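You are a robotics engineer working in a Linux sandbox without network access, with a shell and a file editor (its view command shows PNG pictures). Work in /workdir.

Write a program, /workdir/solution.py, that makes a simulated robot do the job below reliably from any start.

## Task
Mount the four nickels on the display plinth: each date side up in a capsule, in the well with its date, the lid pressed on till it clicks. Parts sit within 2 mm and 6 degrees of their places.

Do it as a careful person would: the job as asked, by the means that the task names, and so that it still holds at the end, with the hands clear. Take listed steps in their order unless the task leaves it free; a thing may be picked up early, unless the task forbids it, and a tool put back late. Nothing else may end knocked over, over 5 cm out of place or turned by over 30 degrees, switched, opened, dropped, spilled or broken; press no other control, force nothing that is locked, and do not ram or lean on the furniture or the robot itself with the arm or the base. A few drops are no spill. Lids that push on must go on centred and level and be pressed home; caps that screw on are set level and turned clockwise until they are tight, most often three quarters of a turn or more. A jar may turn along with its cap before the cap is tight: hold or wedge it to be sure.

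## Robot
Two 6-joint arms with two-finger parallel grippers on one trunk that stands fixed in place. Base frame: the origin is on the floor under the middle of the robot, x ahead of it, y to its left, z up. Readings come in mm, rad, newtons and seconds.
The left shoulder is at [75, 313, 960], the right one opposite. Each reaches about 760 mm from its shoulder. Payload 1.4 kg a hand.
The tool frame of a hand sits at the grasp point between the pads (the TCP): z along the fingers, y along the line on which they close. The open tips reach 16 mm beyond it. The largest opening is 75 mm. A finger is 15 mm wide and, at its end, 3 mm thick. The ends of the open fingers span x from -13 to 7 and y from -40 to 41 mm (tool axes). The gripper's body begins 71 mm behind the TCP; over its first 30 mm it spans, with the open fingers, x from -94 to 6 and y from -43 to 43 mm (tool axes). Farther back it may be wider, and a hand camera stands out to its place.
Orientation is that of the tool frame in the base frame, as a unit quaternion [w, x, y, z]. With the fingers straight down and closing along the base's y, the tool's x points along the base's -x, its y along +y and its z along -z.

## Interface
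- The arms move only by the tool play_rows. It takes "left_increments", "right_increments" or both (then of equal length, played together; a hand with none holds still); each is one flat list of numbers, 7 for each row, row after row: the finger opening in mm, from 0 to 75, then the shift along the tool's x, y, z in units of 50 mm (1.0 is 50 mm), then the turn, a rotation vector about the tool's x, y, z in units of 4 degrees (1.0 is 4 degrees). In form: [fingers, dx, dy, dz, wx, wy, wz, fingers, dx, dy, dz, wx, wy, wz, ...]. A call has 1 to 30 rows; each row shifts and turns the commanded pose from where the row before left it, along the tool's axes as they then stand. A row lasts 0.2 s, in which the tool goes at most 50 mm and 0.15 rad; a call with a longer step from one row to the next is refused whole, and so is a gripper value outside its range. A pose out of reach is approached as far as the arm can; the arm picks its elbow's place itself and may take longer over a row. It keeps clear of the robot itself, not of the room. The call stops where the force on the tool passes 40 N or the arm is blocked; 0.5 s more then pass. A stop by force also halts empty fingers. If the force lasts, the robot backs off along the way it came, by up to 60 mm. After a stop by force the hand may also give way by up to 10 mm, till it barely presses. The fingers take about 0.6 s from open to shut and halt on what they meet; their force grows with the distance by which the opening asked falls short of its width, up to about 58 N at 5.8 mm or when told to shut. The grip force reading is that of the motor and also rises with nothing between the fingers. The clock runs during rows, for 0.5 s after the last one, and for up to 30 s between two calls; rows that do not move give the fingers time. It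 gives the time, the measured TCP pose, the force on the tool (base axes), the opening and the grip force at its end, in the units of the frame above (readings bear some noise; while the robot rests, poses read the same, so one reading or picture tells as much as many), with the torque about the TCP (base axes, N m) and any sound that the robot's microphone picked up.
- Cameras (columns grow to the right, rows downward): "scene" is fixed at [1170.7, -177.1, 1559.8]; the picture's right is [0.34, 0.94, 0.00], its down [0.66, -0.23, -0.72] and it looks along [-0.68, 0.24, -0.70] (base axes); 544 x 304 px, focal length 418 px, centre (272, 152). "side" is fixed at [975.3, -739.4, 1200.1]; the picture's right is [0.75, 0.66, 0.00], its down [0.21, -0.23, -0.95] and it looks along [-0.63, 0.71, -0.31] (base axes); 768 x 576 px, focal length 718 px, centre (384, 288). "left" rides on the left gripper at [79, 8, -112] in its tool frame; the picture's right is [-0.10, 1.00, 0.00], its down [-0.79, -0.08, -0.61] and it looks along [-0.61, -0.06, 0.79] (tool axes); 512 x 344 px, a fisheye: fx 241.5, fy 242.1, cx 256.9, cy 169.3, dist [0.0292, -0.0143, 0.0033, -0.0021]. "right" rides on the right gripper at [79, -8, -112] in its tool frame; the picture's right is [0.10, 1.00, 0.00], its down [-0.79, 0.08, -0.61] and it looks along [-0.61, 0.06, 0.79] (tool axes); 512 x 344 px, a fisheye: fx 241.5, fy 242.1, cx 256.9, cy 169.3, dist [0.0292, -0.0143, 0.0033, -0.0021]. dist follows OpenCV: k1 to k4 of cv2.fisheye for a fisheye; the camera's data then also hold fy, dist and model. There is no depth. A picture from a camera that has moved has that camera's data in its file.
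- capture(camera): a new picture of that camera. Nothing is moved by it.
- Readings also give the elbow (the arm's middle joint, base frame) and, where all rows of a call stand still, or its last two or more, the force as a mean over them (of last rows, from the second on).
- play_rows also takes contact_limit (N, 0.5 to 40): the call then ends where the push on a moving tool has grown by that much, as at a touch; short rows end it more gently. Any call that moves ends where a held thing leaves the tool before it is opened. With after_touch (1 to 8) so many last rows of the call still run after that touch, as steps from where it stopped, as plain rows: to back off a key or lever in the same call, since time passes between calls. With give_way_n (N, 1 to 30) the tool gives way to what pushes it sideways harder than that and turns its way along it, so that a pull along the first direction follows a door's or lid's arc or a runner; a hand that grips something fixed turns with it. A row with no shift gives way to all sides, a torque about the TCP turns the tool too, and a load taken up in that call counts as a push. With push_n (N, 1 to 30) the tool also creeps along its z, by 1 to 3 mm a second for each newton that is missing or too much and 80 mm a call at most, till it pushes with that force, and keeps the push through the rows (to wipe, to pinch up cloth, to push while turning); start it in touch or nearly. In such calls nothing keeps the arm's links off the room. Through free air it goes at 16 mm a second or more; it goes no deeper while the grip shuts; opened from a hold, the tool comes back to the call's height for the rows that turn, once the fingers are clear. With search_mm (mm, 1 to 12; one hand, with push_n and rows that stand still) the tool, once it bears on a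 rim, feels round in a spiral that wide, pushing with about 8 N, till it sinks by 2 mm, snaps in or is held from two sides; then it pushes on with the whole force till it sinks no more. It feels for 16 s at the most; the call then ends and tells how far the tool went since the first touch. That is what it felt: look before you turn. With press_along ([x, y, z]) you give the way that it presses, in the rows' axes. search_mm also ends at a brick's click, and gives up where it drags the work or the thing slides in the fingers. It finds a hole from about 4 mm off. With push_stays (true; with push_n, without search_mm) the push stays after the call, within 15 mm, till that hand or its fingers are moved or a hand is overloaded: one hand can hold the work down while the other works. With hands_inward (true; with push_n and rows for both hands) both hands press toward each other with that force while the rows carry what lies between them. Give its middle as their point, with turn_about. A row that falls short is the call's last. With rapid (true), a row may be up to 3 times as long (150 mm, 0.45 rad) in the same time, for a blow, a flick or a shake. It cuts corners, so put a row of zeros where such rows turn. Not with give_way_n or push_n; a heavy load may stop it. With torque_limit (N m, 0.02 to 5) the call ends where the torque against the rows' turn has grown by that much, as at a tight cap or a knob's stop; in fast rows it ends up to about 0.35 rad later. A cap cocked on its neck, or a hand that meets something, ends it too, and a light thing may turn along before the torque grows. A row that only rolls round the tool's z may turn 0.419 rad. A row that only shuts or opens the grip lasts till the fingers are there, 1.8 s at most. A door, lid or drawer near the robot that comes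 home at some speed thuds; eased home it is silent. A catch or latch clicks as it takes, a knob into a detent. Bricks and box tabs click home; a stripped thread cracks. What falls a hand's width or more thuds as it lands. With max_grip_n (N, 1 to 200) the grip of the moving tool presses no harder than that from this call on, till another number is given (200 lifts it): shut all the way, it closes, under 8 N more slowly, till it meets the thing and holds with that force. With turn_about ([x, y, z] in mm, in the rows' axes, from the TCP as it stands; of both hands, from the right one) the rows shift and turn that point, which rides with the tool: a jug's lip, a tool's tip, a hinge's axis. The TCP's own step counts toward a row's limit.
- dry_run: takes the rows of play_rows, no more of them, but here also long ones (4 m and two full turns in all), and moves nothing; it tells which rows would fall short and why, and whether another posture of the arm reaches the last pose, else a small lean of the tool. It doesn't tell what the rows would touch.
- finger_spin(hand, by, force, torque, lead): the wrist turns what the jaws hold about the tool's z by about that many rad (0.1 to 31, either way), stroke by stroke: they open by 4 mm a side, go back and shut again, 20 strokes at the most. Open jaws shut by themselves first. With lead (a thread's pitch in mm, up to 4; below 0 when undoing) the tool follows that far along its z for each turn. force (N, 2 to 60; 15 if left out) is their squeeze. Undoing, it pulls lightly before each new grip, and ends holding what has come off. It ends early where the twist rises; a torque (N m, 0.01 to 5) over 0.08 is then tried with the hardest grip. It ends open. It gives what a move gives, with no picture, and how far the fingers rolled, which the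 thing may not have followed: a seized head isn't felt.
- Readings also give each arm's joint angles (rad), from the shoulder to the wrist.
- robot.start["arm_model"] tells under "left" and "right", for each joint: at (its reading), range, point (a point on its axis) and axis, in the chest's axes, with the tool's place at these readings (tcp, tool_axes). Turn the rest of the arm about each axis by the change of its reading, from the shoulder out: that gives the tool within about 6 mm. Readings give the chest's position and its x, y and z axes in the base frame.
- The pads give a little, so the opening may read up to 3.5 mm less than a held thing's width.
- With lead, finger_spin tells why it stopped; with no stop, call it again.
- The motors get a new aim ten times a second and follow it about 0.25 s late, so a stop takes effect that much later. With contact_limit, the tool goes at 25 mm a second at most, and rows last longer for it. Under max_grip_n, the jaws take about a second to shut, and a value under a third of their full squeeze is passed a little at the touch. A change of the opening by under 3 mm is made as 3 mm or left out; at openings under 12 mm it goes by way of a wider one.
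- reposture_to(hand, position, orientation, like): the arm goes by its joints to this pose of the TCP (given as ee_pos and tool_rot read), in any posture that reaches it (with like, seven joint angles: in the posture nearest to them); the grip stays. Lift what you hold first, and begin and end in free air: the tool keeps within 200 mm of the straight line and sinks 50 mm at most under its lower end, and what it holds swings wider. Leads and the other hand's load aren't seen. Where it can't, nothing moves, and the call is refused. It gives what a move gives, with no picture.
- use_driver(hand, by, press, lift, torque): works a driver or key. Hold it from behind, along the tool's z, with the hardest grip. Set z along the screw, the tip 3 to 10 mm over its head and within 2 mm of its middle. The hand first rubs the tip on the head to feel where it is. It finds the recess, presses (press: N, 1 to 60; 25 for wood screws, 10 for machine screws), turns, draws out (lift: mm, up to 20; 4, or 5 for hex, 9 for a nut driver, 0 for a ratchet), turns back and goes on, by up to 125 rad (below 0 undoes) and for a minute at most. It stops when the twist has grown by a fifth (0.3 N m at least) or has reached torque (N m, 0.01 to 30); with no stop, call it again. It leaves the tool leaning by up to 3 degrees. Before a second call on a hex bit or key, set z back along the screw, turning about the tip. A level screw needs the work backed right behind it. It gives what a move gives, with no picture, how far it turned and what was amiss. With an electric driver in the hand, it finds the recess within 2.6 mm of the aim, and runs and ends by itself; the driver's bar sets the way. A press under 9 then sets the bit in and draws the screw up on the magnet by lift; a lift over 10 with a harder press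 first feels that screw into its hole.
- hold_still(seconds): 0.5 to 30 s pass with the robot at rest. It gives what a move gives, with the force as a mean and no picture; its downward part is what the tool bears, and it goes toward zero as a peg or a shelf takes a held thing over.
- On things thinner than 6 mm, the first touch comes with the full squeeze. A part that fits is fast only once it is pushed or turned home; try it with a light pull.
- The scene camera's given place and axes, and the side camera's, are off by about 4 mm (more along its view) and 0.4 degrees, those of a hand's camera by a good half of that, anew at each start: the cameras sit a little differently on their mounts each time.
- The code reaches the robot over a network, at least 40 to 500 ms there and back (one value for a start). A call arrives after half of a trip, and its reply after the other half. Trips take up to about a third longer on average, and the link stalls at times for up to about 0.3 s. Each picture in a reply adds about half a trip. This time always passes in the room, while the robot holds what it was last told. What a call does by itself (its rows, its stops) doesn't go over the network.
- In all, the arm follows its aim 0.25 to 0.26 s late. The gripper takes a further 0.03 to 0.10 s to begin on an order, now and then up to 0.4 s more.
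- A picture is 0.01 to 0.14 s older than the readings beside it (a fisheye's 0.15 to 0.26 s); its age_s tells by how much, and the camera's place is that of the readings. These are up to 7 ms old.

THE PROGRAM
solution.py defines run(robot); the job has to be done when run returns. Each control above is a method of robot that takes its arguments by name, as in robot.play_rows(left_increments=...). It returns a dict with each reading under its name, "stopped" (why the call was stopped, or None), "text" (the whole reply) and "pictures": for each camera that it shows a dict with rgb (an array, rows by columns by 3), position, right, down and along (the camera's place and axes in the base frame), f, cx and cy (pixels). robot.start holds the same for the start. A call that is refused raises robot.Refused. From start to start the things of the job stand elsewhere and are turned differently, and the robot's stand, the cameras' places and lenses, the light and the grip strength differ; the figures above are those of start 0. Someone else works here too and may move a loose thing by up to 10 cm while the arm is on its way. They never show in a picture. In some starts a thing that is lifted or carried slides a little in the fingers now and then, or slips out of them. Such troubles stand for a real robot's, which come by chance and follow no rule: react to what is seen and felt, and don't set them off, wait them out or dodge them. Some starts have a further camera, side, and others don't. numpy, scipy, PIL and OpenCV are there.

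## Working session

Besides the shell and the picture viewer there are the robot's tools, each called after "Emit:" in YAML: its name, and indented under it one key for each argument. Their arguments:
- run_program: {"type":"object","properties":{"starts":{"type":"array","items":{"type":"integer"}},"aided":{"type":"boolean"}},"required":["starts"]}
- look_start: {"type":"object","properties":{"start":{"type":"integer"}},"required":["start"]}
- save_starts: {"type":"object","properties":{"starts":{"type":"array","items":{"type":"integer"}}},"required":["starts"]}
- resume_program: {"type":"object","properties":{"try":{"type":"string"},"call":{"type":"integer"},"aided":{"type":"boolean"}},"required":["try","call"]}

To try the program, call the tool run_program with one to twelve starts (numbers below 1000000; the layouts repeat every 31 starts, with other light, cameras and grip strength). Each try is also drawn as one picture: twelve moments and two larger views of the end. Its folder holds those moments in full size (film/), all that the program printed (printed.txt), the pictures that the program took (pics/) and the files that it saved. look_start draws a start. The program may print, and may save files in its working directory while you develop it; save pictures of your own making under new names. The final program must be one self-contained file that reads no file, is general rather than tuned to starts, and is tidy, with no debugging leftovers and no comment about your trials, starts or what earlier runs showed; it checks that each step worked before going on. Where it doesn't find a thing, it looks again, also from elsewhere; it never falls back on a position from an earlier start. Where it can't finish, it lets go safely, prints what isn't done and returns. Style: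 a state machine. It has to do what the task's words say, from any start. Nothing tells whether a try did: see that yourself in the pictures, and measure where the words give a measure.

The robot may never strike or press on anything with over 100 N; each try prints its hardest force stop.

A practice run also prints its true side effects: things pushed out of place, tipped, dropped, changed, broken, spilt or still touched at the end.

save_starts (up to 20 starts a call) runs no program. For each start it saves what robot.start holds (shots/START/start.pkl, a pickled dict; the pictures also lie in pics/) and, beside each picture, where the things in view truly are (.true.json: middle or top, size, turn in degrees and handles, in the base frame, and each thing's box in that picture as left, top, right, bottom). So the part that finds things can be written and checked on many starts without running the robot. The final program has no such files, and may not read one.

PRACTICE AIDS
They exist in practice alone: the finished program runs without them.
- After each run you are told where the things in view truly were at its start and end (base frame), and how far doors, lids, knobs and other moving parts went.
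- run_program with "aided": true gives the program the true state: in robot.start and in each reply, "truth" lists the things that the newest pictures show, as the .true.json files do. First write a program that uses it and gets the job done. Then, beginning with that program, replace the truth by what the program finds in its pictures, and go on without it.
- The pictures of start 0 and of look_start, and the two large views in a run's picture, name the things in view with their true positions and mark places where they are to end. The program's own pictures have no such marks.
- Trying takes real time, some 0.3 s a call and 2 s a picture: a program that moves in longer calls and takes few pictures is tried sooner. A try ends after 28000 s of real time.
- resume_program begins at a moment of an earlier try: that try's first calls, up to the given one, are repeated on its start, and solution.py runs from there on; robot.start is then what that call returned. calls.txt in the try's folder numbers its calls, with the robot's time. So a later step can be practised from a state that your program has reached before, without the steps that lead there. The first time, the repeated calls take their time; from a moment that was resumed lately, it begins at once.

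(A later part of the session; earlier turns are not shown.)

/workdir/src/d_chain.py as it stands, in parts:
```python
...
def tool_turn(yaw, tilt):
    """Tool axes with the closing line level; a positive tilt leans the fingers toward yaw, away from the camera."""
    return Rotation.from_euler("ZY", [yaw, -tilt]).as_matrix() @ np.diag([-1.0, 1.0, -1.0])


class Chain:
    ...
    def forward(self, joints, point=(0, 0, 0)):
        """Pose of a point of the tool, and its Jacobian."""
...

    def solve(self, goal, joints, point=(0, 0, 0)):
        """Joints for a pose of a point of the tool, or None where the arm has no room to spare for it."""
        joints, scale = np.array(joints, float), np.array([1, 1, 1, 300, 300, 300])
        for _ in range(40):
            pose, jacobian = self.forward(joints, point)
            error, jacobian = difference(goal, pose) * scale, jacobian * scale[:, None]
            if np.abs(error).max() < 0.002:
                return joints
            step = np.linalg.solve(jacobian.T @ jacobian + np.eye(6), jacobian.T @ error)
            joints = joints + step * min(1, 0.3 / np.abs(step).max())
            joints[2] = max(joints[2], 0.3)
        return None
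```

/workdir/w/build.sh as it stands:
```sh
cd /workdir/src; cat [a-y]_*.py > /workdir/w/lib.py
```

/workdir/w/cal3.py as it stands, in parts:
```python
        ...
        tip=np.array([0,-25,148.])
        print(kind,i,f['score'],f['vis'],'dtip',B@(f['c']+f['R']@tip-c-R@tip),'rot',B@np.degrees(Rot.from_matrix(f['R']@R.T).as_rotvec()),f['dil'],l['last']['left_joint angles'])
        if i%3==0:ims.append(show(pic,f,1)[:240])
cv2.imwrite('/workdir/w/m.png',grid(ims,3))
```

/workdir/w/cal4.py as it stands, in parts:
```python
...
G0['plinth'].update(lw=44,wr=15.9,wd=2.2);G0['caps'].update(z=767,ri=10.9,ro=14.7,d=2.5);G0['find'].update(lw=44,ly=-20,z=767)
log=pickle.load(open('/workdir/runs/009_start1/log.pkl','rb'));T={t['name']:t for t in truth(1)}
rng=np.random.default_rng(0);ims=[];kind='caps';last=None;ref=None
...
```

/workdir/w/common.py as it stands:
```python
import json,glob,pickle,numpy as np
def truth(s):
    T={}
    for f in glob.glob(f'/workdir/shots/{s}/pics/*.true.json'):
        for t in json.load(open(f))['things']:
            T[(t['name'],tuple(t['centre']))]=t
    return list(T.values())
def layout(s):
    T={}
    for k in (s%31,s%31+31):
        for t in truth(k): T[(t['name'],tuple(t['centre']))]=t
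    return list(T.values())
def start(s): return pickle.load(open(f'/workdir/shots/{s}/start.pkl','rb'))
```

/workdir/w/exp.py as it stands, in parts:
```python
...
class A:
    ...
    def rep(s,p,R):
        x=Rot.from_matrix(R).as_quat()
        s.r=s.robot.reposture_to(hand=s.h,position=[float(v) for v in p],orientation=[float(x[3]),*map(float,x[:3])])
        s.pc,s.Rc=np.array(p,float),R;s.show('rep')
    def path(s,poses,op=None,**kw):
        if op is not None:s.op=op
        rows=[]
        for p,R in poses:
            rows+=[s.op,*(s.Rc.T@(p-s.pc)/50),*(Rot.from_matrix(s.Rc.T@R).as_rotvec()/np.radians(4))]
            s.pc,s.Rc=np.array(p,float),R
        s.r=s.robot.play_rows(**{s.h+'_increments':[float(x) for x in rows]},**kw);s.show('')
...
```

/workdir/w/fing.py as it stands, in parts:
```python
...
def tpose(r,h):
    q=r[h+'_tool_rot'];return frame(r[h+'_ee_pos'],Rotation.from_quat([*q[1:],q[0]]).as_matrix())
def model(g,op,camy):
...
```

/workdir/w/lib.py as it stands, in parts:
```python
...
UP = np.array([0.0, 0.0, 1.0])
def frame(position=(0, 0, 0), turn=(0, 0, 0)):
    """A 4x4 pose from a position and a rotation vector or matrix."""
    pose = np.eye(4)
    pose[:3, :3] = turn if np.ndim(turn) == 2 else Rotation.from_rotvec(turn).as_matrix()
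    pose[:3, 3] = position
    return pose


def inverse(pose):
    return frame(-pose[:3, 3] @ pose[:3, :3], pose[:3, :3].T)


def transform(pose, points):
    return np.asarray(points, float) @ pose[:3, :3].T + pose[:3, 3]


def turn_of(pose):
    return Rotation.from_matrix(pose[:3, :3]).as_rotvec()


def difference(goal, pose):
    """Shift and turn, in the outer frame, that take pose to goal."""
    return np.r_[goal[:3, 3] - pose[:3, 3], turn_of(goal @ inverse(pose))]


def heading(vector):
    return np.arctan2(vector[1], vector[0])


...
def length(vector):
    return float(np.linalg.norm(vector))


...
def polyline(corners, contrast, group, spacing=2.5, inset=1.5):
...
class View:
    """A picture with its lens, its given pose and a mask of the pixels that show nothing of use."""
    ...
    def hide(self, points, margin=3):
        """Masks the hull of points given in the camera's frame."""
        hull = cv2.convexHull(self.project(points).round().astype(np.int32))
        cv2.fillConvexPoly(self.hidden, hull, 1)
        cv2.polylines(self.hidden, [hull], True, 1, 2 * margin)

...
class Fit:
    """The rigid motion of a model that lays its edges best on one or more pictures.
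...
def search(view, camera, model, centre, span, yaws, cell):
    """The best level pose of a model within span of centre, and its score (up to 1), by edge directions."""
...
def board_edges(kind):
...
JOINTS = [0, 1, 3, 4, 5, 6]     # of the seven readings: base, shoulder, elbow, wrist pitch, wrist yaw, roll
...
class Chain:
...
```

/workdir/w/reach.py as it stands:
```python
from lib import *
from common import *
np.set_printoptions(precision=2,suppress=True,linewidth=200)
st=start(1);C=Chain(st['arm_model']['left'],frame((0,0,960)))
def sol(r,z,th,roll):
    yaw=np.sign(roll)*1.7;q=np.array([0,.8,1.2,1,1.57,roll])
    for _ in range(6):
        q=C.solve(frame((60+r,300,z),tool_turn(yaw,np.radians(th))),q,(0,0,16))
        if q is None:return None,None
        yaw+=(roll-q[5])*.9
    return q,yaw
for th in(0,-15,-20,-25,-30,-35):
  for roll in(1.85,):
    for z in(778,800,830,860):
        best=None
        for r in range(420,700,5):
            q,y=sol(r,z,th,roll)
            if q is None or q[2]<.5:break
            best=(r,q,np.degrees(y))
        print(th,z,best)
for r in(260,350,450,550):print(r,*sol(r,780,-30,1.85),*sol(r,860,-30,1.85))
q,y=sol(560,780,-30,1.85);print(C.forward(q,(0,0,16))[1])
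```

```bash
cd /workdir/src; python - <<'E'
s=open('d_chain.py').read()
i=s.index('    def solve')
s=s[:i]+'''    def solve(self, goal, joints, point=(0, 0, 0), roll=None):
        """Joints for a pose of a point of the tool, or None. With roll, that joint is set and the yaw left free."""
        joints, scale = np.array(joints, float), np.array([1, 1, 1, 300, 300, 300])
        for _ in range(40):
            pose, jacobian = self.forward(joints, point)
            error = difference(goal, pose)
            if roll is not None:
                error[3:] = np.cross(pose[:3, :3] @ goal[2, :3], UP)
                error[5], jacobian[5] = roll - joints[5], np.eye(6)[5]
            error, jacobian = error * scale, jacobian * scale[:, None]
            if np.abs(error).max() < 0.002:
                return joints
            step = np.linalg.solve(jacobian.T @ jacobian + np.eye(6), jacobian.T @ error)
            joints = joints + step * min(1, 0.3 / np.abs(step).max())
            joints[2] = max(joints[2], 0.3)
        return None
'''
open('d_chain.py','w').write(s)
E
cd ../w; sh build.sh; python - <<'E'
s=open('reach.py').read()
a=s.index('def sol');b=s.index('for th in')
s=s[:a]+'''def sol(r,z,th,roll):
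    q=C.solve(frame((60+r,300,z),tool_turn(0,np.radians(th))),[0,.8,1.2,1,1.57,roll],(0,0,16),roll)
    if q is None:return None,None
    return q,round(np.degrees(heading(np.cross(C.forward(q)[0][:3,1],UP))))
'''+s[b:].replace('np.degrees(y)','y').replace('(778,800,830,860)','(778,810,850)').replace('(0,-15,-20,-25,-30,-35)','(-20,-25,-30,-35,-40)').replace('(1.85,)','(1.6,1.9)').replace('print(th,z','print(th,roll,z')
open('reach.py','w').write(s)
E
python reach.py
```

```text
-20 1.6 778 (540, array([-0.19,  1.31,  0.58,  1.24,  1.22,  1.6 ]), 103)
-20 1.6 810 (535, array([-0.2 ,  1.23,  0.61,  1.29,  1.22,  1.6 ]), 103)
-20 1.6 850 (530, array([-0.2 ,  1.19,  0.54,  1.41,  1.22,  1.6 ]), 103)
-20 1.9 778 (575, array([-0.17,  1.31,  0.58,  1.14,  1.24,  1.9 ]), 118)
-20 1.9 810 (570, array([-0.17,  1.24,  0.6 ,  1.19,  1.24,  1.9 ]), 118)
-20 1.9 850 (565, array([-0.18,  1.19,  0.53,  1.31,  1.24,  1.9 ]), 118)
-25 1.6 778 (545, array([-0.22,  1.34,  0.56,  1.23,  1.13,  1.6 ]), 104)
-25 1.6 810 (540, array([-0.22,  1.26,  0.6 ,  1.28,  1.13,  1.6 ]), 104)
-25 1.6 850 (535, array([-0.22,  1.2 ,  0.55,  1.38,  1.13,  1.6 ]), 104)
-25 1.9 778 (585, array([-0.19,  1.36,  0.53,  1.12,  1.16,  1.9 ]), 118)
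-25 1.9 810 (580, array([-0.19,  1.27,  0.57,  1.16,  1.16,  1.9 ]), 118)
-25 1.9 850 (575, array([-0.2 ,  1.22,  0.52,  1.27,  1.16,  1.9 ]), 118)
-30 1.6 778 (550, array([-0.24,  1.38,  0.52,  1.22,  1.05,  1.6 ]), 105)
-30 1.6 810 (545, array([-0.24,  1.29,  0.58,  1.26,  1.05,  1.6 ]), 105)
-30 1.6 850 (540, array([-0.24,  1.22,  0.56,  1.35,  1.05,  1.6 ]), 105)
-30 1.9 778 (590, array([-0.21,  1.35,  0.58,  1.05,  1.07,  1.9 ]), 119)
-30 1.9 810 (590, array([-0.21,  1.32,  0.51,  1.15,  1.07,  1.9 ]), 119)
-30 1.9 850 (580, array([-0.22,  1.2 ,  0.6 ,  1.18,  1.07,  1.9 ]), 119)
-35 1.6 778 (550, array([-0.26,  1.36,  0.61,  1.16,  0.96,  1.6 ]), 106)
-35 1.6 810 (550, array([-0.26,  1.32,  0.57,  1.24,  0.96,  1.6 ]), 106)
-35 1.6 850 (545, array([-0.26,  1.24,  0.56,  1.32,  0.96,  1.6 ]), 106)
-35 1.9 778 (595, array([-0.23,  1.37,  0.6 ,  0.99,  0.99,  1.9 ]), 119)
-35 1.9 810 (595, array([-0.23,  1.33,  0.55,  1.08,  0.99,  1.9 ]), 119)
-35 1.9 850 (590, array([-0.23,  1.25,  0.55,  1.16,  0.99,  1.9 ]), 119)
-40 1.6 778 (555, array([-0.28,  1.4 ,  0.57,  1.15,  0.87,  1.6 ]), 107)
-40 1.6 810 (555, array([-0.28,  1.36,  0.54,  1.23,  0.87,  1.6 ]), 107)
-40 1.6 850 (550, array([-0.28,  1.27,  0.56,  1.3 ,  0.87,  1.6 ]), 107)
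-40 1.9 778 (600, array([-0.25,  1.4 ,  0.59,  0.95,  0.9 ,  1.9 ]), 119)
-40 1.9 810 (600, array([-0.25,  1.35,  0.56,  1.02,  0.9 ,  1.9 ]), 119)
-40 1.9 850 (595, array([-0.25,  1.26,  0.58,  1.09,  0.9 ,  1.9 ]), 119)
260 [-0.5   0.22  2.72  0.06  1.06  1.85] 133 [-0.5  -0.13  2.59  0.54  1.06  1.85] 133
350 [-0.37  0.47  2.3   0.24  1.06  1.85] 125 [-0.37  0.23  2.2   0.57  1.06  1.85] 125
450 [-0.28  0.75  1.77  0.48  1.06  1.85] 120 [-0.28  0.58  1.69  0.73  1.06  1.85] 120
550 [-0.23  1.12  1.04  0.84  1.06  1.85] 117 [-0.23  1.01  0.92  1.07  1.06  1.85] 117
[[  -0.   -175.42 -275.58 -203.84  -14.26   39.25]
 [-560.    -40.33  -63.35  -46.86  139.21   19.87]
 [  -0.   -525.77 -282.59  -41.34 -124.25    0.02]
 [   0.     -0.22   -0.22   -0.22    0.97   -0.23]
 [   0.      0.97    0.97    0.97    0.22    0.45]
 [  -1.      0.      0.      0.      0.14    0.87]]
```

```bash
cd /workdir/w; cat > lays.py <<'E'
from lib import *
from common import *
import pickle
N={'plinth':'display plinth','coin':'find board','capsule':'capsule board','lid':'lid board'}
out={}
for s in range(31):
    st=start(s);T={t['name']:t for t in layout(s)};v=View(st['pictures']['scene']);B={}
    for k,n in N.items():
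        if n in T:B[k]=(*T[n]['centre'][:2],np.radians(T[n]['yaw']))
        else:
            sc,P=search(v,v.pose,board_edges(k),(520,0,760),450,np.radians(np.arange(0,360,4)),3.5);B[k]=(*P[:2,3],heading(P[:,0]))
    out[s]=B
pickle.dump(out,open('lays.pkl','wb'))
E
python lays.py; cat > feas.py <<'E'
import pickle,numpy as np
Ls=pickle.load(open('lays.pkl','rb'))
SZ=dict(plinth=(210,80),coin=(200,62),capsule=(100,110),lid=(100,110))
def pts(b,P): return (b[0]+1j*b[1])+np.exp(1j*b[2])*P
def rim(w,h): 
    t=np.linspace(-.5,.5,12);return np.r_[t*w+.5j*h,t*w-.5j*h,.5*w+1j*t*h,-.5*w+1j*t*h]
def gap(P,b,sz):
    q=(P-(b[0]+1j*b[1]))*np.exp(-1j*b[2]);d=np.hypot(np.maximum(abs(q.real)-sz[0]/2,0),np.maximum(abs(q.imag)-sz[1]/2,0));return d.min(-1)
W=np.array([-75,-25,25,75])+12j
for s,B in Ls.items():
    p=B['plinth'];dx,dy,da=np.meshgrid(np.arange(-200,21,10),np.arange(-200,201,10),np.radians(np.arange(-100,101,5)),indexing='ij');dx,dy,da=dx.ravel(),dy.ravel(),da.ravel()
    b=((p[0]+dx)[:,None],(p[1]+dy)[:,None],(p[2]+da)[:,None])
    w=pts(b,W);r=np.minimum(abs(w-(60+300j)),abs(w-(60-300j))).max(1)
    R=pts(b,rim(210,80));g=np.min([gap(R,B[k],SZ[k]) for k in('coin','capsule','lid')],0)
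    ok=(g>12)&(b[0][:,0]>B['coin'][0]+50);w0=pts(p,W);r0=np.minimum(abs(w0-(60+300j)),abs(w0-(60-300j)))
    o=f'{s:2} r0 {np.sort(r0).round()} min {r[ok].min():.0f} | small {r[ok&(np.hypot(dx,dy)<42)&(abs(da)<.42)].min():.0f}'
    for lim in(580,640):
        m=ok&(r<lim)
        if r0.max()<lim:o+=f' | {lim}: stay          '
        elif m.any():
            c=np.where(m,np.hypot(dx,dy)+100*abs(da),1e9);i=c.argmin();o+=f' | {lim}: {dx[i]:4} {dy[i]:4} {np.degrees(da[i]):4.0f}'
        else:o+=f' | {lim}: none          '
    c=pts(B['coin'],W);o+=f' coins {np.minimum(abs(c-(60+300j)),abs(c-(60-300j))).max():.0f} both {np.maximum(abs(c-(60+300j)),abs(c-(60-300j))).min():.0f}'
    print(o)
E
python feas.py
```

```text
 0 r0 [564. 601. 640. 680.] min 495 | small 617 | 580:  -70   20   25 | 640:  -40   10    0 coins 462 both 508
 1 r0 [493. 497. 517. 522.] min 457 | small 487 | 580: stay           | 640: stay           coins 397 both 422
 2 r0 [612. 651. 691. 732.] min 546 | small 677 | 580: -100  -20  -55 | 640:  -70  -10  -30 coins 491 both 516
 3 r0 [556. 585. 617. 651.] min 521 | small 593 | 580:  -40  -20  -25 | 640:  -10  -10    0 coins 486 both 507
 4 r0 [524. 559. 596. 635.] min 468 | small 572 | 580:  -50  -30    0 | 640: stay           coins 439 both 458
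 5 r0 [528. 566. 605. 646.] min 510 | small 593 | 580:  -60   60    0 | 640:  -10    0    0 coins 462 both 569
 6 r0 [563. 581. 602. 627.] min 493 | small 560 | 580:  -40  -10   -5 | 640: stay           coins 472 both 495
 7 r0 [470. 520. 570. 620.] min 457 | small 576 | 580:  -30   30  -10 | 640: stay           coins 429 both 472
 8 r0 [549. 589. 631. 673.] min 534 | small 641 | 580:  -30   10   55 | 640:  -10    0   25 coins 487 both 517
 9 r0 [550. 575. 603. 621.] min 485 | small 562 | 580:  -40   20    0 | 640: stay           coins 494 both 508
10 r0 [442. 489. 536. 584.] min 448 | small 547 | 580:  -10    0    0 | 640: stay           coins 387 both 418
11 r0 [616. 636. 650. 660.] min 581 | small 613 | 580: none           | 640:  -20   10    0 coins 510 both 532
12 r0 [594. 643. 689. 726.] min 527 | small 662 | 580:  -90  -40  -40 | 640:  -80  -40    0 coins 476 both 487
13 r0 [573. 603. 635. 670.] min 507 | small 625 | 580:  -40   10   40 | 640:  -10    0   20 coins 505 both 516
14 r0 [559. 601. 644. 688.] min 560 | small 639 | 580: -130  -40   10 | 640:  -30   50    5 coins 453 both 524
15 r0 [549. 596. 644. 692.] min 519 | small 644 | 580: -110  -20  -35 | 640:  -60    0    0 coins 454 both 539
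16 r0 [458. 467. 481. 499.] min 414 | small 445 | 580: stay           | 640: stay           coins 379 both 424
17 r0 [532. 539. 550. 566.] min 546 | small 546 | 580: stay           | 640: stay           coins 475 both 520
18 r0 [642. 654. 662. 671.] min 543 | small 629 | 580: -100   10    0 | 640:  -30   10    0 coins 487 both 506
19 r0 [484. 519. 556. 596.] min 455 | small 553 | 580:  -10    0  -10 | 640: stay           coins 439 both 446
20 r0 [544. 592. 638. 676.] min 515 | small 619 | 580:  -50   50   35 | 640:  -30   30    0 coins 454 both 474
21 r0 [547. 586. 626. 667.] min 531 | small 612 | 580:  -80   40    0 | 640:  -30    0    0 coins 425 both 430
22 r0 [462. 485. 496. 501.] min 426 | small 466 | 580: stay           | 640: stay           coins 396 both 399
23 r0 [568. 596. 626. 659.] min 540 | small 605 | 580:  -50    0   30 | 640:  -20    0    0 coins 470 both 523
24 r0 [493. 511. 532. 558.] min 477 | small 499 | 580: stay           | 640: stay           coins 434 both 485
25 r0 [455. 456. 463. 475.] min 428 | small 441 | 580: stay           | 640: stay           coins 394 both 453
26 r0 [473. 516. 560. 604.] min 462 | small 570 | 580:  -10    0  -20 | 640: stay           coins 418 both 426
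27 r0 [524. 541. 561. 586.] min 553 | small 553 | 580:    0    0  -10 | 640: stay           coins 477 both 521
28 r0 [647. 669. 673. 687.] min 539 | small 642 | 580: -100 -130    0 | 640:  -50   10    0 coins 548 both 549
29 r0 [510. 547. 549. 556.] min 526 | small 526 | 580: stay           | 640: stay           coins 460 both 473
30 r0 [583. 633. 683. 733.] min 565 | small 682 | 580: -140  -80    0 | 640:  -80  -60    0 coins 526 both 530
```

```bash
cd /workdir/src; cat > e_arm.py <<'E'


# ------------------------------------------------------------------ one arm

TIP = np.array([0.0, 0.0, 16.0])
FRICTION = np.array([4.5, 14.0, 7.5, 10.5, 9.5, 10.0]) * 1e-3     # how far a joint trails its aim
STIFFNESS = np.array([80.0, 80.0, 80.0, 10.0, 10.0, 10.0]) * 1e3  # N mm per rad
FINGER_BACK = np.array([(6.2, 0.5, 13.7), (6.2, 2.3, 13.7), (6.9, 7.1, -14.2), (6.1, 21.7, -47.3)])
FINGER_PAD = np.array([(-33.4, 0, -27.3), (-20.1, 0, -2.3), (-8.3, 0, 11.7)])


def finger_edges(opening):
    parts = []
    for side in (-1, 1):
        for corners in (FINGER_BACK, FINGER_PAD):
            parts.append(polyline(((corners + (0, opening / 2, 0)) * (1, side, 1))[::-side], (-1, 0, 0), 0, 1.5, 0.4))
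    return np.vstack(parts)


class Arm:
    """Joint-level control. The true joints are taken to be the read ones plus a bias that the camera measures."""

    def __init__(self, robot, hand):
        self.robot, self.hand, self.reading = robot, hand, robot.start
        self.side = 1 if hand == "left" else -1
        chest = frame(self.reading["chest position"], np.transpose(self.reading["chest axes"]))
        self.chain = Chain(robot.start["arm_model"][hand], chest)
        self.base = self.chain.points[0]
        self.bias, self.sag = np.zeros(6), np.zeros(6)
        self.opening = 75.0
        self.aim = self.joints()
        self.mount = inverse(self.read_pose()) @ View(self.reading["pictures"][hand]).pose

    def read(self, name):
        return self.reading[f"{self.hand}_{name}"]

    def read_pose(self):
        w, *xyz = self.read("tool_rot")
        return frame(self.read("ee_pos"), Rotation.from_quat([*xyz, w]).as_matrix())

    def joints(self):
        """The read joints, sharpened by the tool position, which is read more finely."""
        joints = np.array(self.read("joint angles"))[JOINTS]
        pose, jacobian = self.chain.forward(joints)
        miss = self.read_pose()[:3, 3] - pose[:3, 3]
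        return joints + np.linalg.lstsq(np.vstack([jacobian[:3], 200 * np.eye(6)]), np.r_[miss, np.zeros(6)])[0]

    def now(self):
        return self.joints() + self.bias

    def pose(self, point=TIP):
        return self.chain.forward(self.now(), point)[0]

    def stance(self, position, tilt, roll):
        """True joints that put the fingertips at position, or None where that is out of reach."""
        guess = [-heading(position - self.base), 0.8, 1.2, 1.0, np.pi / 2, roll]
        joints = self.chain.solve(frame(position, tool_turn(0, tilt)), guess, TIP, roll)
        return joints

    def play(self, aims, **options):
        """One row for each set of joint aims."""
        for first in range(0, len(aims), 30):
            rows = []
            for aim in aims[first:first + 30]:
                step = inverse(self.chain.forward(self.aim)[0]) @ self.chain.forward(aim)[0]
                rows += [self.opening, *step[:3, 3] / 50, *turn_of(step) / np.radians(4)]
                self.aim = np.array(aim)
            self.reading = self.robot.play_rows(**{f"{self.hand}_increments": [float(v) for v in rows]}, **options)
            trace("play", self)  # DEV

    def reposture(self, joints):
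        pose = self.chain.forward(joints)[0]
        *xyz, w = Rotation.from_matrix(pose[:3, :3]).as_quat().tolist()
        self.reading = self.robot.reposture_to(hand=self.hand, position=pose[:3, 3].tolist(), orientation=[w, *xyz],
                                               like=np.insert(joints, 2, 0).tolist())
        self.aim = np.array(joints)
        trace("reposture", self)  # DEV

    def ramp(self, aims, pace):
        """Rows from the present aim through the given ones, at most pace mm each."""
        rows, last = [], self.aim
        for aim in aims:
            gap = difference(self.chain.forward(aim)[0], self.chain.forward(last)[0])
            count = int(max(length(gap[:3]) / pace, length(gap[3:]) / 0.11, np.abs(aim - last).max() / 0.15)) + 1
            rows += list(np.linspace(last, aim, count + 1)[1:])
            last = aim
        return rows

    def move(self, *stops, pace=30, rest=0, **options):
        """Goes through true joint positions, with friction and sag allowed for at the last."""
        start = self.joints()
        aims = [joints - self.bias + self.sag for joints in stops]
        way = stops[-1] - (stops[-2] if len(stops) > 1 else start + self.bias)
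        aims[-1] = aims[-1] + FRICTION * np.clip(way / 0.003, -1, 1)
        self.play(self.ramp(aims, pace) + [aims[-1]] * rest, **options)
        slid = np.abs(way) > 0.004
        self.sag[slid] += 0.6 * (self.aim - self.joints() - FRICTION * np.sign(way) - self.sag)[slid]

    def grip(self, opening, **options):
        self.opening = float(opening)
        self.play([self.aim], **options)

    def view(self):
        """A new picture from the hand's camera, with the gripper masked."""
        view = self.bare_view()
        opening = self.read("opening")
        for side in (-1, 1):
            for corners in ([*FINGER_BACK[:3], *FINGER_PAD[1:]], [*FINGER_BACK[2:], *FINGER_PAD[:2], (6, 32, -62), (-45, 0, -62)]):
                view.hide(transform(inverse(self.mount), (np.array(corners) + (0, opening / 2, 0)) * (1, side, 1)))
        view.hidden[230:] = 1
        return view

    def bare_view(self):
        reply = self.robot.capture(camera=self.hand)
        trace("picture", self, reply)  # DEV
        return View(reply["pictures"][self.hand])

    def calibrate(self):
        """Finds where the camera sits, from the outline of the fingers at three openings."""
        shots = []
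        for opening in (20, 45, 75):
            self.opening = opening
            self.play([self.aim] * 3)
            shots.append((self.bare_view(), finger_edges(self.read("opening")), inverse(self.mount)))
        fit = Fit(shots, [4, 4, 4, 1e-4, 1e-4, 1e-4], (12, 9, 6, 4, 3, 2, 2))
        self.mount = inverse(fit.motion) @ self.mount
        trace("calibrate", self, fit)  # DEV
        return fit.share > 0.5
E
cat > f_world.py <<'E'


# ------------------------------------------------------------------ keeping track of the boards

class Board:
    def __init__(self, kind, pose):
        self.kind, self.pose, self.edges = kind, pose, board_edges(kind)
        self.doubt = 8.0


def locate(arm, board, view, wide):
    """Fits the board in a hand's picture, and corrects the arm's bias and the board's pose to agree with it."""
    camera = arm.pose((0, 0, 0)) @ arm.mount
    seen = board.pose
    if wide:
        yaws = heading(board.pose[:, 0]) + np.radians(np.arange(-12, 13, 3))
        seen = search(view, camera, board.edges, board.pose[:3, 3], 60, yaws, 3.0)[1]
    to_camera = inverse(camera) @ seen
    pivot = transform(inverse(seen), arm.pose()[:3, 3])
    spread, reaches = ([9, 9, 9, .05, .05, .05], (9, 7, 5, 3, 2, 2)) if wide else ([2, 2, 2, .01, .01, .01], (5, 3, 2, 2))
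    fit = Fit([(view, board.edges, to_camera)], spread, reaches, pivot)
    trace("locate", arm, board, fit)  # DEV
    if fit.count < 60 or fit.share < 0.4:
        return False
    tip = inverse(seen @ fit.motion) @ arm.pose()
    weights = np.r_[np.array([1, 1, 1, 2, 2, 2.5]) * (0.015 if wide else 0.005), 5, 5, 0.01]
    for _ in range(3):
        pose, jacobian = arm.chain.forward(arm.now(), TIP)
        lever = np.cross(UP, pose[:3, 3] - board.pose[:3, 3])
        slope = np.c_[jacobian, -np.eye(6)[:, :2], -np.r_[lever, UP]]
        change = weights * (np.linalg.pinv(slope * weights) @ difference(board.pose @ tip, pose))
        arm.bias = arm.bias + change[:6]
        board.pose = frame(board.pose[:3, 3] + (*change[6:8], 0), (heading(board.pose[:, 0]) + change[8]) * UP)
    return True
E
cat > y_dev.py <<'E'


# DEV-BEGIN
import pickle
np.set_printoptions(precision=2, suppress=True, linewidth=220)
LOG = []
OUT = []


def say(*words):
    OUT.append(" ".join(str(np.round(w, 2)) if isinstance(w, (float, np.ndarray)) else str(w) for w in words))


def trace(kind, arm, *more):
    r = arm.reading
    entry = dict(kind=kind, hand=arm.hand, aim=arm.aim.copy(), q=arm.joints(), bias=arm.bias.copy(), mount=arm.mount, tool=arm.pose((0, 0, 0)),
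                 opening=arm.read("opening"), t=r["time_s"], sag=arm.sag.copy())
    if kind in ("play", "reposture"):
        extra = [l for l in r["text"].split("\n") if not l.startswith(("left_", "right_", "chest", "time_s")) and "joints allow" not in l]
        say(" ", kind, arm.hand[0], r["time_s"], "tip", arm.pose()[:3, 3], "lag", (1e3 * (arm.aim - arm.joints())).round(1), "F", arm.read("contact_force"),
            "op", arm.read("opening"), arm.read("finger_force"), r["stopped"] or "", *extra)
    elif kind == "picture":
        entry["reply"] = more[0]
        entry["n"] = sum(e["kind"] == "picture" for e in LOG)
        say("  picture", entry["n"])
    elif kind == "locate":
        entry.update(board=more[0].kind, pose=more[0].pose.copy())
        say("  locate", more[0].kind, more[1].count, more[1].share, more[1].state[:3], np.degrees(more[1].state[3:6]), more[1].state[6:9])
    elif kind == "calibrate":
        say("  calibrate", more[0].share, more[0].state[:3], more[0].state[6])
    LOG.append(entry)


def dump():
    pickle.dump(LOG, open("log.pkl", "wb"))
    open("out.txt", "w").write("\n".join(OUT) + "\n")
# DEV-END
E
cd ../w; sh build.sh; cat > ../solution.py <<'E'
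import sys; sys.path.insert(0,'/workdir/w')
from lib import *
def run(robot):
    try: main(robot)
    finally: dump()
def main(robot):
    a=Arm(robot,'left');b=Arm(robot,'right');rad=np.radians
    v=View(robot.start['pictures']['scene'])
    P=Board('plinth',search(v,v.pose,board_edges('plinth'),(520,0,760),450,rad(np.arange(0,360,4)),3.5)[1])
    # side profile of the left fingers seen by the right camera
    a.reposture(a.stance(np.array([400,60,930.]),0,a.side*0.6));a.calibrate()
    b.reposture(b.stance(np.array([400,-110,900.]),0,-1.0));b.calibrate()
    b.reposture(b.stance(np.array([420,-60,880.]),rad(20),-1.2));b.bare_view()
    b.reposture(b.stance(np.array([260,-330,980.]),0,0))
    at=lambda x,y,z:transform(P.pose,(x,y,z))
    rel=lambda:transform(inverse(P.pose),a.pose()[:3,3])
    def look(w=False):
        ok=locate(a,P,a.view(),w);T=inverse(P.pose)@a.pose();say('REL',rel(),'up',np.degrees(T[2,:3]),ok)
    roll=1.85
    a.reposture(a.stance(at(-50,0,100),rad(-30),roll));look(True);look()
    a.move(a.stance(at(-50,0,60),rad(-30),roll));look()
    a.grip(15)
    for tilt in(-30,-20,-10,0,15,30):
        r=roll if tilt<10 else 0.
        a.move(a.stance(at(-50,-20,70),rad(tilt),r));look(True)
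        a.move(a.stance(at(-50,-20,35),rad(tilt),r));look()
        sag=a.sag.copy()
        a.move(a.stance(at(-50,-20,10),rad(tilt),r),pace=5,rest=2);a.sag=sag;say('TOUCH',tilt);look();look()
        a.move(a.stance(at(-50,-20,70),rad(tilt),r))
    a.move(a.stance(at(-50,0,70),rad(-30),roll));look(True)
    a.move(a.stance(at(-50,0,45),rad(-30),roll));look()
    hi=a.aim.copy();a.move(a.stance(at(-50,0,30),rad(-30),roll),pace=5);look();lo=a.aim.copy()
    for k in range(8):
        a.play(a.ramp([hi+(hi-lo)*.6,lo],5 if k<4 else 15));say('REPEAT');look()
    a.move(a.stance(at(-50,0,100),rad(-30),roll))
E
python - <<'E'
import sys; sys.path.insert(0,'/workdir/w')
from lib import *
from common import start
class R: start=start(1)
a=Arm(R,'left');b=Arm(R,'right');rad=np.radians
for arm,q in((a,a.stance(np.array([400,60,930.]),0,.6)),(b,b.stance(np.array([400,-110,900.]),0,-1.0)),(b,b.stance(np.array([420,-60,880.]),rad(20),-1.2)),(a,a.stance(np.array([500,60,800.]),rad(-30),1.85))):
    T=arm.chain.forward(q)[0];print(q,'cam',(T@arm.mount)[:3,3],'along',(T@arm.mount)[:3,2],'y',T[:3,1],'body',transform(T,(-94,0,-71)))
E
```

```text
[0.55 0.76 0.91 1.47 1.57 0.6 ] cam [ 320.85   64.68 1057.75] along [ 0.61 -0.03 -0.79] y [-0.05  1.   -0.  ] body [ 493.9    64.24 1017.  ]
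[ 0.61  0.56  1.36  1.22  1.57 -1.  ] cam [ 410.42 -188.96 1028.6 ] along [-0.08  0.61 -0.79] y [-1.   -0.03 -0.  ] body [396.79 -16.06 987.  ]
[ 0.54  0.59  1.38  1.05  1.24 -1.2 ] cam [ 450.22 -174.81  973.73] along [-0.22  0.82 -0.54] y [-0.98 -0.19 -0.  ] body [408.8  -2.5 993.9]
[0.25 0.87 1.44 0.69 1.06 1.85] cam [491.74  55.6  950.07] along [ 0.06  0.13 -0.99] y [-1.  0. -0.] body [500.35 184.91 828.34]
```

```bash
cd /workdir; sed -i 's/\[400,60,930.\]/[400,90,900.]/; s/\[420,-60,880.\]/[420,-70,870.]/; s/roll=1.85/roll=-1.85/' solution.py; cat > w/sh.py <<'E'
# montage of logged pictures: python sh.py RUN crop scale cols idx...
import sys,glob,pickle,cv2,numpy as np
run=glob.glob(f'/workdir/runs/{sys.argv[1]}_*')[0];L=[e for e in pickle.load(open(run+'/log.pkl','rb')) if e['kind']=='picture']
crop={'full':(0,344,0,512),'top':(0,230,0,512),'tip':(85,185,197,317),'mid':(50,200,157,357)}[sys.argv[2]];sc=float(sys.argv[3]);cols=int(sys.argv[4]);T=[]
idx=[]
for a in sys.argv[5:]:
    idx+=list(range(*map(int,a.split(':')))) if ':' in a else [int(a)]
for i in idx:
    p=list(L[i]['reply']['pictures'].values())[0];im=cv2.resize(p['rgb'][crop[0]:crop[1],crop[2]:crop[3],::-1],None,fx=sc,fy=sc,interpolation=cv2.INTER_CUBIC)
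    cv2.putText(im,str(i),(3,14),0,.5,(0,255,0));T.append(im)
while len(T)%cols:T.append(T[0]*0)
cv2.imwrite('/workdir/w/m.png',np.vstack([np.hstack(T[i:i+cols]) for i in range(0,len(T),cols)]))
E
```

```text
(no output)
```

Emit:
run_program:
  starts: [1]

```text
start 1: the program ran to its end; ended at 99 s after 94 calls; force stops 0; side effects: none; picture: runs/010_start1/film.png
truly, at the start (base frame, mm): display plinth middle [489.0, -5.0, 769.0], turned -90.0 degrees; coin capsule middle [351.0, 230.0, 780.0], turned -107.0 degrees; old nickel middle [334.0, 20.0, 780.0], turned -104.0 degrees; coin capsule middle [334.0, 176.0, 780.0], turned -107.0 degrees; dark war nickel middle [362.0, -76.0, 780.0], turned -79.0 degrees; coin capsule middle [408.0, 212.0, 780.0], turned -107.0 degrees; shiny nickel middle [321.0, 68.0, 780.0], turned -54.0 degrees; coin capsule middle [391.0, 158.0, 780.0], turned -107.0 degrees; modern nickel middle [348.0, -28.0, 780.0], turned -29.0 degrees; capsule lid middle [359.0, -171.0, 781.0], turned -101.0 degrees; capsule lid middle [348.0, -226.0, 781.0], turned -101.0 degrees; capsule lid middle [418.0, -182.0, 781.0], turned -101.0 degrees; capsule lid middle [407.0, -237.0, 781.0], turned -101.0 degrees; lid board middle [383.0, -204.0, 771.0], turned -101.0 degrees; find board middle [330.0, -7.0, 769.0], turned -74.0 degrees; capsule board middle [371.0, 194.0, 768.0], turned -107.0 degrees
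truly, at the end (base frame, mm): display plinth middle [489.0, -5.0, 769.0], turned -90.0 degrees; coin capsule middle [351.0, 230.0, 780.0], turned -107.0 degrees; old nickel middle [334.0, 20.0, 780.0], turned -104.0 degrees; coin capsule middle [334.0, 176.0, 780.0], turned -107.0 degrees; dark war nickel middle [362.0, -76.0, 780.0], turned -79.0 degrees; coin capsule middle [408.0, 212.0, 780.0], turned -107.0 degrees; shiny nickel middle [321.0, 68.0, 780.0], turned -54.0 degrees; coin capsule middle [391.0, 158.0, 780.0], turned -107.0 degrees; modern nickel middle [348.0, -28.0, 780.0], turned -29.0 degrees; capsule lid middle [359.0, -171.0, 781.0], turned -101.0 degrees; capsule lid middle [348.0, -226.0, 781.0], turned -101.0 degrees; capsule lid middle [418.0, -182.0, 781.0], turned -101.0 degrees; capsule lid middle [407.0, -237.0, 781.0], turned -101.0 degrees; find board middle [330.0, -7.0, 769.0], turned -74.0 degrees; capsule board middle [371.0, 194.0, 768.0], turned -107.0 degrees; coin case lid middle [619.0, 185.0, 785.0], turned to -0.0 degrees (shut 0.0, open 105.0)
truly, parts that move: coin case lid turns from 0 (shut) to 105 (open) degrees: -0 at the start, -0 to -0 on the way, -0 at the end
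```

```bash
cd /workdir; grep -v picture runs/010_start1/out.txt | grep -v '^  play' | cut -c1-170; python w/sh.py 010 full 1 3 6 7 9 12 16 24 28 32 37
```

```text
  reposture l 1.6 tip [396.83  87.6  902.2 ] lag [-6.9 10.4 -8.4  0.2  4.  -4.1] F [-6.1, 2.8, -1.9] op 75.0 0.0 
  calibrate 0.73 [ 3.11 -0.02 -4.09] -0.08
  reposture r 8.6 tip [ 396.31 -113.13  903.44] lag [  4.2  17.9 -13.5  -6.3   5.2  -7.1] F [-1.6, -1.7, -0.3] op 75.0 0.1 
  calibrate 0.81 [-4.19  0.85  3.77] -0.13
  reposture r 15.3 tip [420.7  -68.85 876.56] lag [ -6.1  15.9   1.1  -0.5 -11.3  -8. ] F [0.9, 0.0, 1.2] op 74.9 0.1 
  reposture r 16.9 tip [ 263.03 -327.77  978.89] lag [-10.6 -14.    7.5   2.3   5.    9.9] F [3.1, -0.6, 1.2] op 74.9 0.1 
  reposture l 18.7 tip [484.24  41.48 866.44] lag [  3.3  11.8  11.5 -10.8  14.2  -7.1] F [1.4, 0.8, 1.9] op 75.0 0.1 
  locate plinth 211 1.0 [0.6  2.94 2.6 ] [-0.94 -0.61  0.  ] [ 0.12 -0.02 -0.1 ]
REL [-64.32  -2.1  103.8 ] up [ 29.08   1.11 -49.36] True
  locate plinth 209 1.0 [ 0.09 -0.41 -0.03] [-0.1  -0.05 -0.03] [ 0.13 -0.03 -0.11]
REL [-64.41  -1.69 103.83] up [ 29.17   1.12 -49.3 ] True
  locate plinth 237 1.0 [-0.05 -0.87  0.31] [-0.12 -0.09  0.  ] [ 0.09 -0.06 -0.13]
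REL [-49.07   2.86  61.17] up [ 28.93   0.25 -49.45] True
  locate plinth 358 1.0 [0.19 0.11 1.24] [ 0.19 -0.25  0.07] [ 0.12 -0.02 -0.1 ]
REL [-49.98 -19.61  69.05] up [ 28.46   0.21 -49.73] True
  locate plinth 356 1.0 [-0.26 -1.91 -0.97] [ 0.07  0.24 -0.06] [ 0.11 -0.03 -0.13]
REL [-50.54 -19.14  34.14] up [ 28.48  -0.33 -49.71] True
TOUCH -30
  locate plinth 337 1.0 [ 0.13 -0.46 -0.86] [ 0.04 -0.15  0.1 ] [ 0.1   0.   -0.13]
REL [-48.7  -17.32  20.89] up [ 29.63   0.25 -49.04] True
  locate plinth 338 1.0 [-0.01 -0.   -0.07] [ 0.05 -0.05  0.  ] [ 0.11 -0.01 -0.14]
REL [-48.69 -17.32  20.96] up [ 29.61   0.19 -49.05] True
  locate plinth 378 1.0 [0.26 1.2  0.67] [-0.31  0.14  0.17] [ 0.13 -0.07 -0.15]
REL [-46.63 -26.06  70.32] up [ 19.71   0.44 -53.8 ] True
  locate plinth 359 1.0 [-0.11 -1.33 -0.52] [ 0.12  0.04 -0.01] [ 0.09 -0.06 -0.17]
REL [-47.73 -18.02  35.46] up [ 19.56   0.19 -53.85] True
TOUCH -20
  locate plinth 340 1.0 [ 0.43 -0.55 -0.57] [ 0.13 -0.03  0.07] [ 0.07 -0.06 -0.18]
REL [-49.04 -17.26  19.67] up [ 20.29   0.36 -53.58] True
  locate plinth 340 1.0 [ 0.01 -0.01 -0.03] [ 0.06 -0.    0.  ] [ 0.09 -0.05 -0.18]
REL [-49.05 -17.25  19.7 ] up [ 20.25   0.33 -53.6 ] True
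  locate plinth 379 1.0 [ 2.    1.27 -0.44] [-0.26  0.22 -0.15] [ 0.12 -0.02 -0.18]
REL [-49.41 -23.79  67.57] up [  9.63   0.04 -56.48] True
  locate plinth 358 1.0 [0.04 0.05 0.38] [ 0.14  0.04 -0.08] [ 0.07 -0.06 -0.17]
REL [-48.83 -16.39  35.93] up [ 10.04   0.56 -56.41] True
TOUCH -10
  locate plinth 341 1.0 [ 2.19 -1.69 -0.53] [ 0.04 -0.06 -0.15] [ 0.05 -0.09 -0.2 ]
REL [-50.87 -17.94  18.36] up [ 10.33   0.05 -56.36] True
  locate plinth 341 1.0 [ 0.02 -0.03 -0.06] [ 0.02 -0.02  0.01] [ 0.05 -0.08 -0.19]
REL [-50.89 -17.91  18.42] up [ 10.32   0.02 -56.36] True
  locate plinth 384 1.0 [ 0.05 -1.59 -0.13] [-0.26  0.21  0.2 ] [ 0.14 -0.03 -0.2 ]
REL [-49.08 -23.08  68.07] up [  0.06  -0.02 -57.3 ] True
  locate plinth 363 0.99 [0.94 0.06 0.2 ] [ 0.23  0.05 -0.16] [ 0.04 -0.07 -0.19]
REL [-47.66 -17.43  35.72] up [  0.12   0.46 -57.29] True
TOUCH 0
  locate plinth 348 1.0 [-0.44 -0.18 -0.68] [ 0.08 -0.02  0.14] [ 0.08 -0.05 -0.2 ]
REL [-48.77 -18.52  17.22] up [ -0.03   0.46 -57.29] True
  locate plinth 348 1.0 [ 0.01 -0.01 -0.04] [ 0.04 -0.01  0.01] [ 0.05 -0.05 -0.2 ]
REL [-48.78 -18.51  17.25] up [ -0.06   0.43 -57.29] True
  locate plinth 354 1.0 [-1.97 -1.07  2.07] [-0.26 -0.37  0.12] [ 0.22  0.07 -0.09]
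REL [-50.38 -20.82  67.39] up [-15.24   0.28 -55.23] True
  locate plinth 301 1.0 [ 0.13 -1.27 -1.51] [-0.09 -0.01 -0.06] [ 0.21  0.06 -0.09]
REL [-50.18 -18.03  36.51] up [-15.     0.18 -55.3 ] True
TOUCH 15
  locate plinth 253 0.98 [ 1.08 -0.87 -0.6 ] [ 0.04 -0.06 -0.07] [ 0.21  0.07 -0.06]
REL [-50.32 -18.13  18.41] up [-14.75   0.12 -55.36] True
  locate plinth 253 0.98 [ 0.06  0.05 -0.08] [ 0.   -0.03 -0.03] [ 0.26  0.07 -0.07]
REL [-50.37 -18.17  18.48] up [-14.74   0.15 -55.37] True
  locate plinth 382 0.99 [-3.72 -4.35  3.39] [-0.13 -0.28  0.12] [ 0.24  0.06 -0.13]
REL [-48.96 -19.81  66.48] up [-28.55   0.28 -49.67] True
  locate plinth 331 0.99 [-1.18 -0.66 -1.37] [0.05 0.07 0.11] [ 0.29  0.07 -0.12]
REL [-49.88 -17.63  35.11] up [-29.     0.13 -49.42] True
TOUCH 30
  locate plinth 303 0.97 [ 1.61 -1.4  -0.85] [-0.    0.   -0.17] [ 0.27  0.06 -0.12]
REL [-49.37 -17.32  20.36] up [-29.02  -0.1  -49.41] True
  locate plinth 300 0.96 [ 0.05  0.04 -0.04] [ 0.02 -0.01 -0.02] [ 0.28  0.06 -0.13]
REL [-49.43 -17.36  20.39] up [-29.    -0.1  -49.41] True
  locate plinth 275 1.0 [ 1.12 -1.23  2.69] [ 0.35  0.14 -0.43] [ 0.08 -0.08 -0.15]
REL [-52.92  -0.45  65.85] up [ 28.25  -0.65 -49.84] True
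  locate plinth 250 1.0 [ 0.47 -0.9  -0.14] [ 0.02 -0.1   0.04] [ 0.07 -0.03 -0.15]
REL [-49.94   2.08  46.05] up [ 28.83   0.26 -49.51] True
  locate plinth 244 1.0 [-0.37 -0.51 -0.23] [0.02 0.07 0.08] [ 0.04 -0.02 -0.15]
REL [-49.94   1.1   30.24] up [ 28.52   0.13 -49.69] True
REPEAT
  locate plinth 243 1.0 [ 0.27 -0.16  0.01] [ 0.03 -0.09  0.02] [ 0.04 -0.02 -0.16]
REL [-49.89   1.13  30.51] up [ 28.65   0.14 -49.62] True
REPEAT
  locate plinth 243 1.0 [ 0.2   0.09 -0.03] [ 0.07 -0.   -0.04] [ 0.06 -0.04 -0.16]
REL [-49.59   0.85  31.06] up [ 28.59   0.23 -49.65] True
REPEAT
  locate plinth 242 1.0 [-0.15 -0.15  0.04] [0.02 0.03 0.  ] [ 0.06 -0.02 -0.15]
REL [-49.58   1.24  31.03] up [ 28.65   0.15 -49.62] True
REPEAT
  locate plinth 243 1.0 [-0.45  0.43  0.05] [ 0.04 -0.    0.08] [ 0.08  0.   -0.15]
REL [-49.09   1.47  30.89] up [ 28.65   0.2  -49.62] True
REPEAT
  locate plinth 248 1.0 [ 0.56 -0.31 -0.06] [ 0.01 -0.12 -0.01] [ 0.06 -0.04 -0.18]
REL [-48.97   1.02  31.05] up [ 28.48  -0.01 -49.72] True
REPEAT
  locate plinth 239 1.0 [-0.34 -0.03 -0.26] [-0.01  0.07  0.01] [ 0.07 -0.01 -0.15]
REL [-48.44   2.61  32.7 ] up [ 28.8    0.63 -49.53] True
REPEAT
  locate plinth 243 1.0 [-0.09  0.06  0.22] [ 0.01 -0.01 -0.01] [ 0.06 -0.04 -0.18]
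REL [-48.97   1.71  31.9 ] up [ 28.8    0.39 -49.53] True
REPEAT
  locate plinth 246 1.0 [ 0.18 -0.22 -0.18] [-0.    0.05 -0.02] [ 0.07 -0.03 -0.16]
REL [-48.81   1.25  31.77] up [ 28.69   0.52 -49.59] True
```

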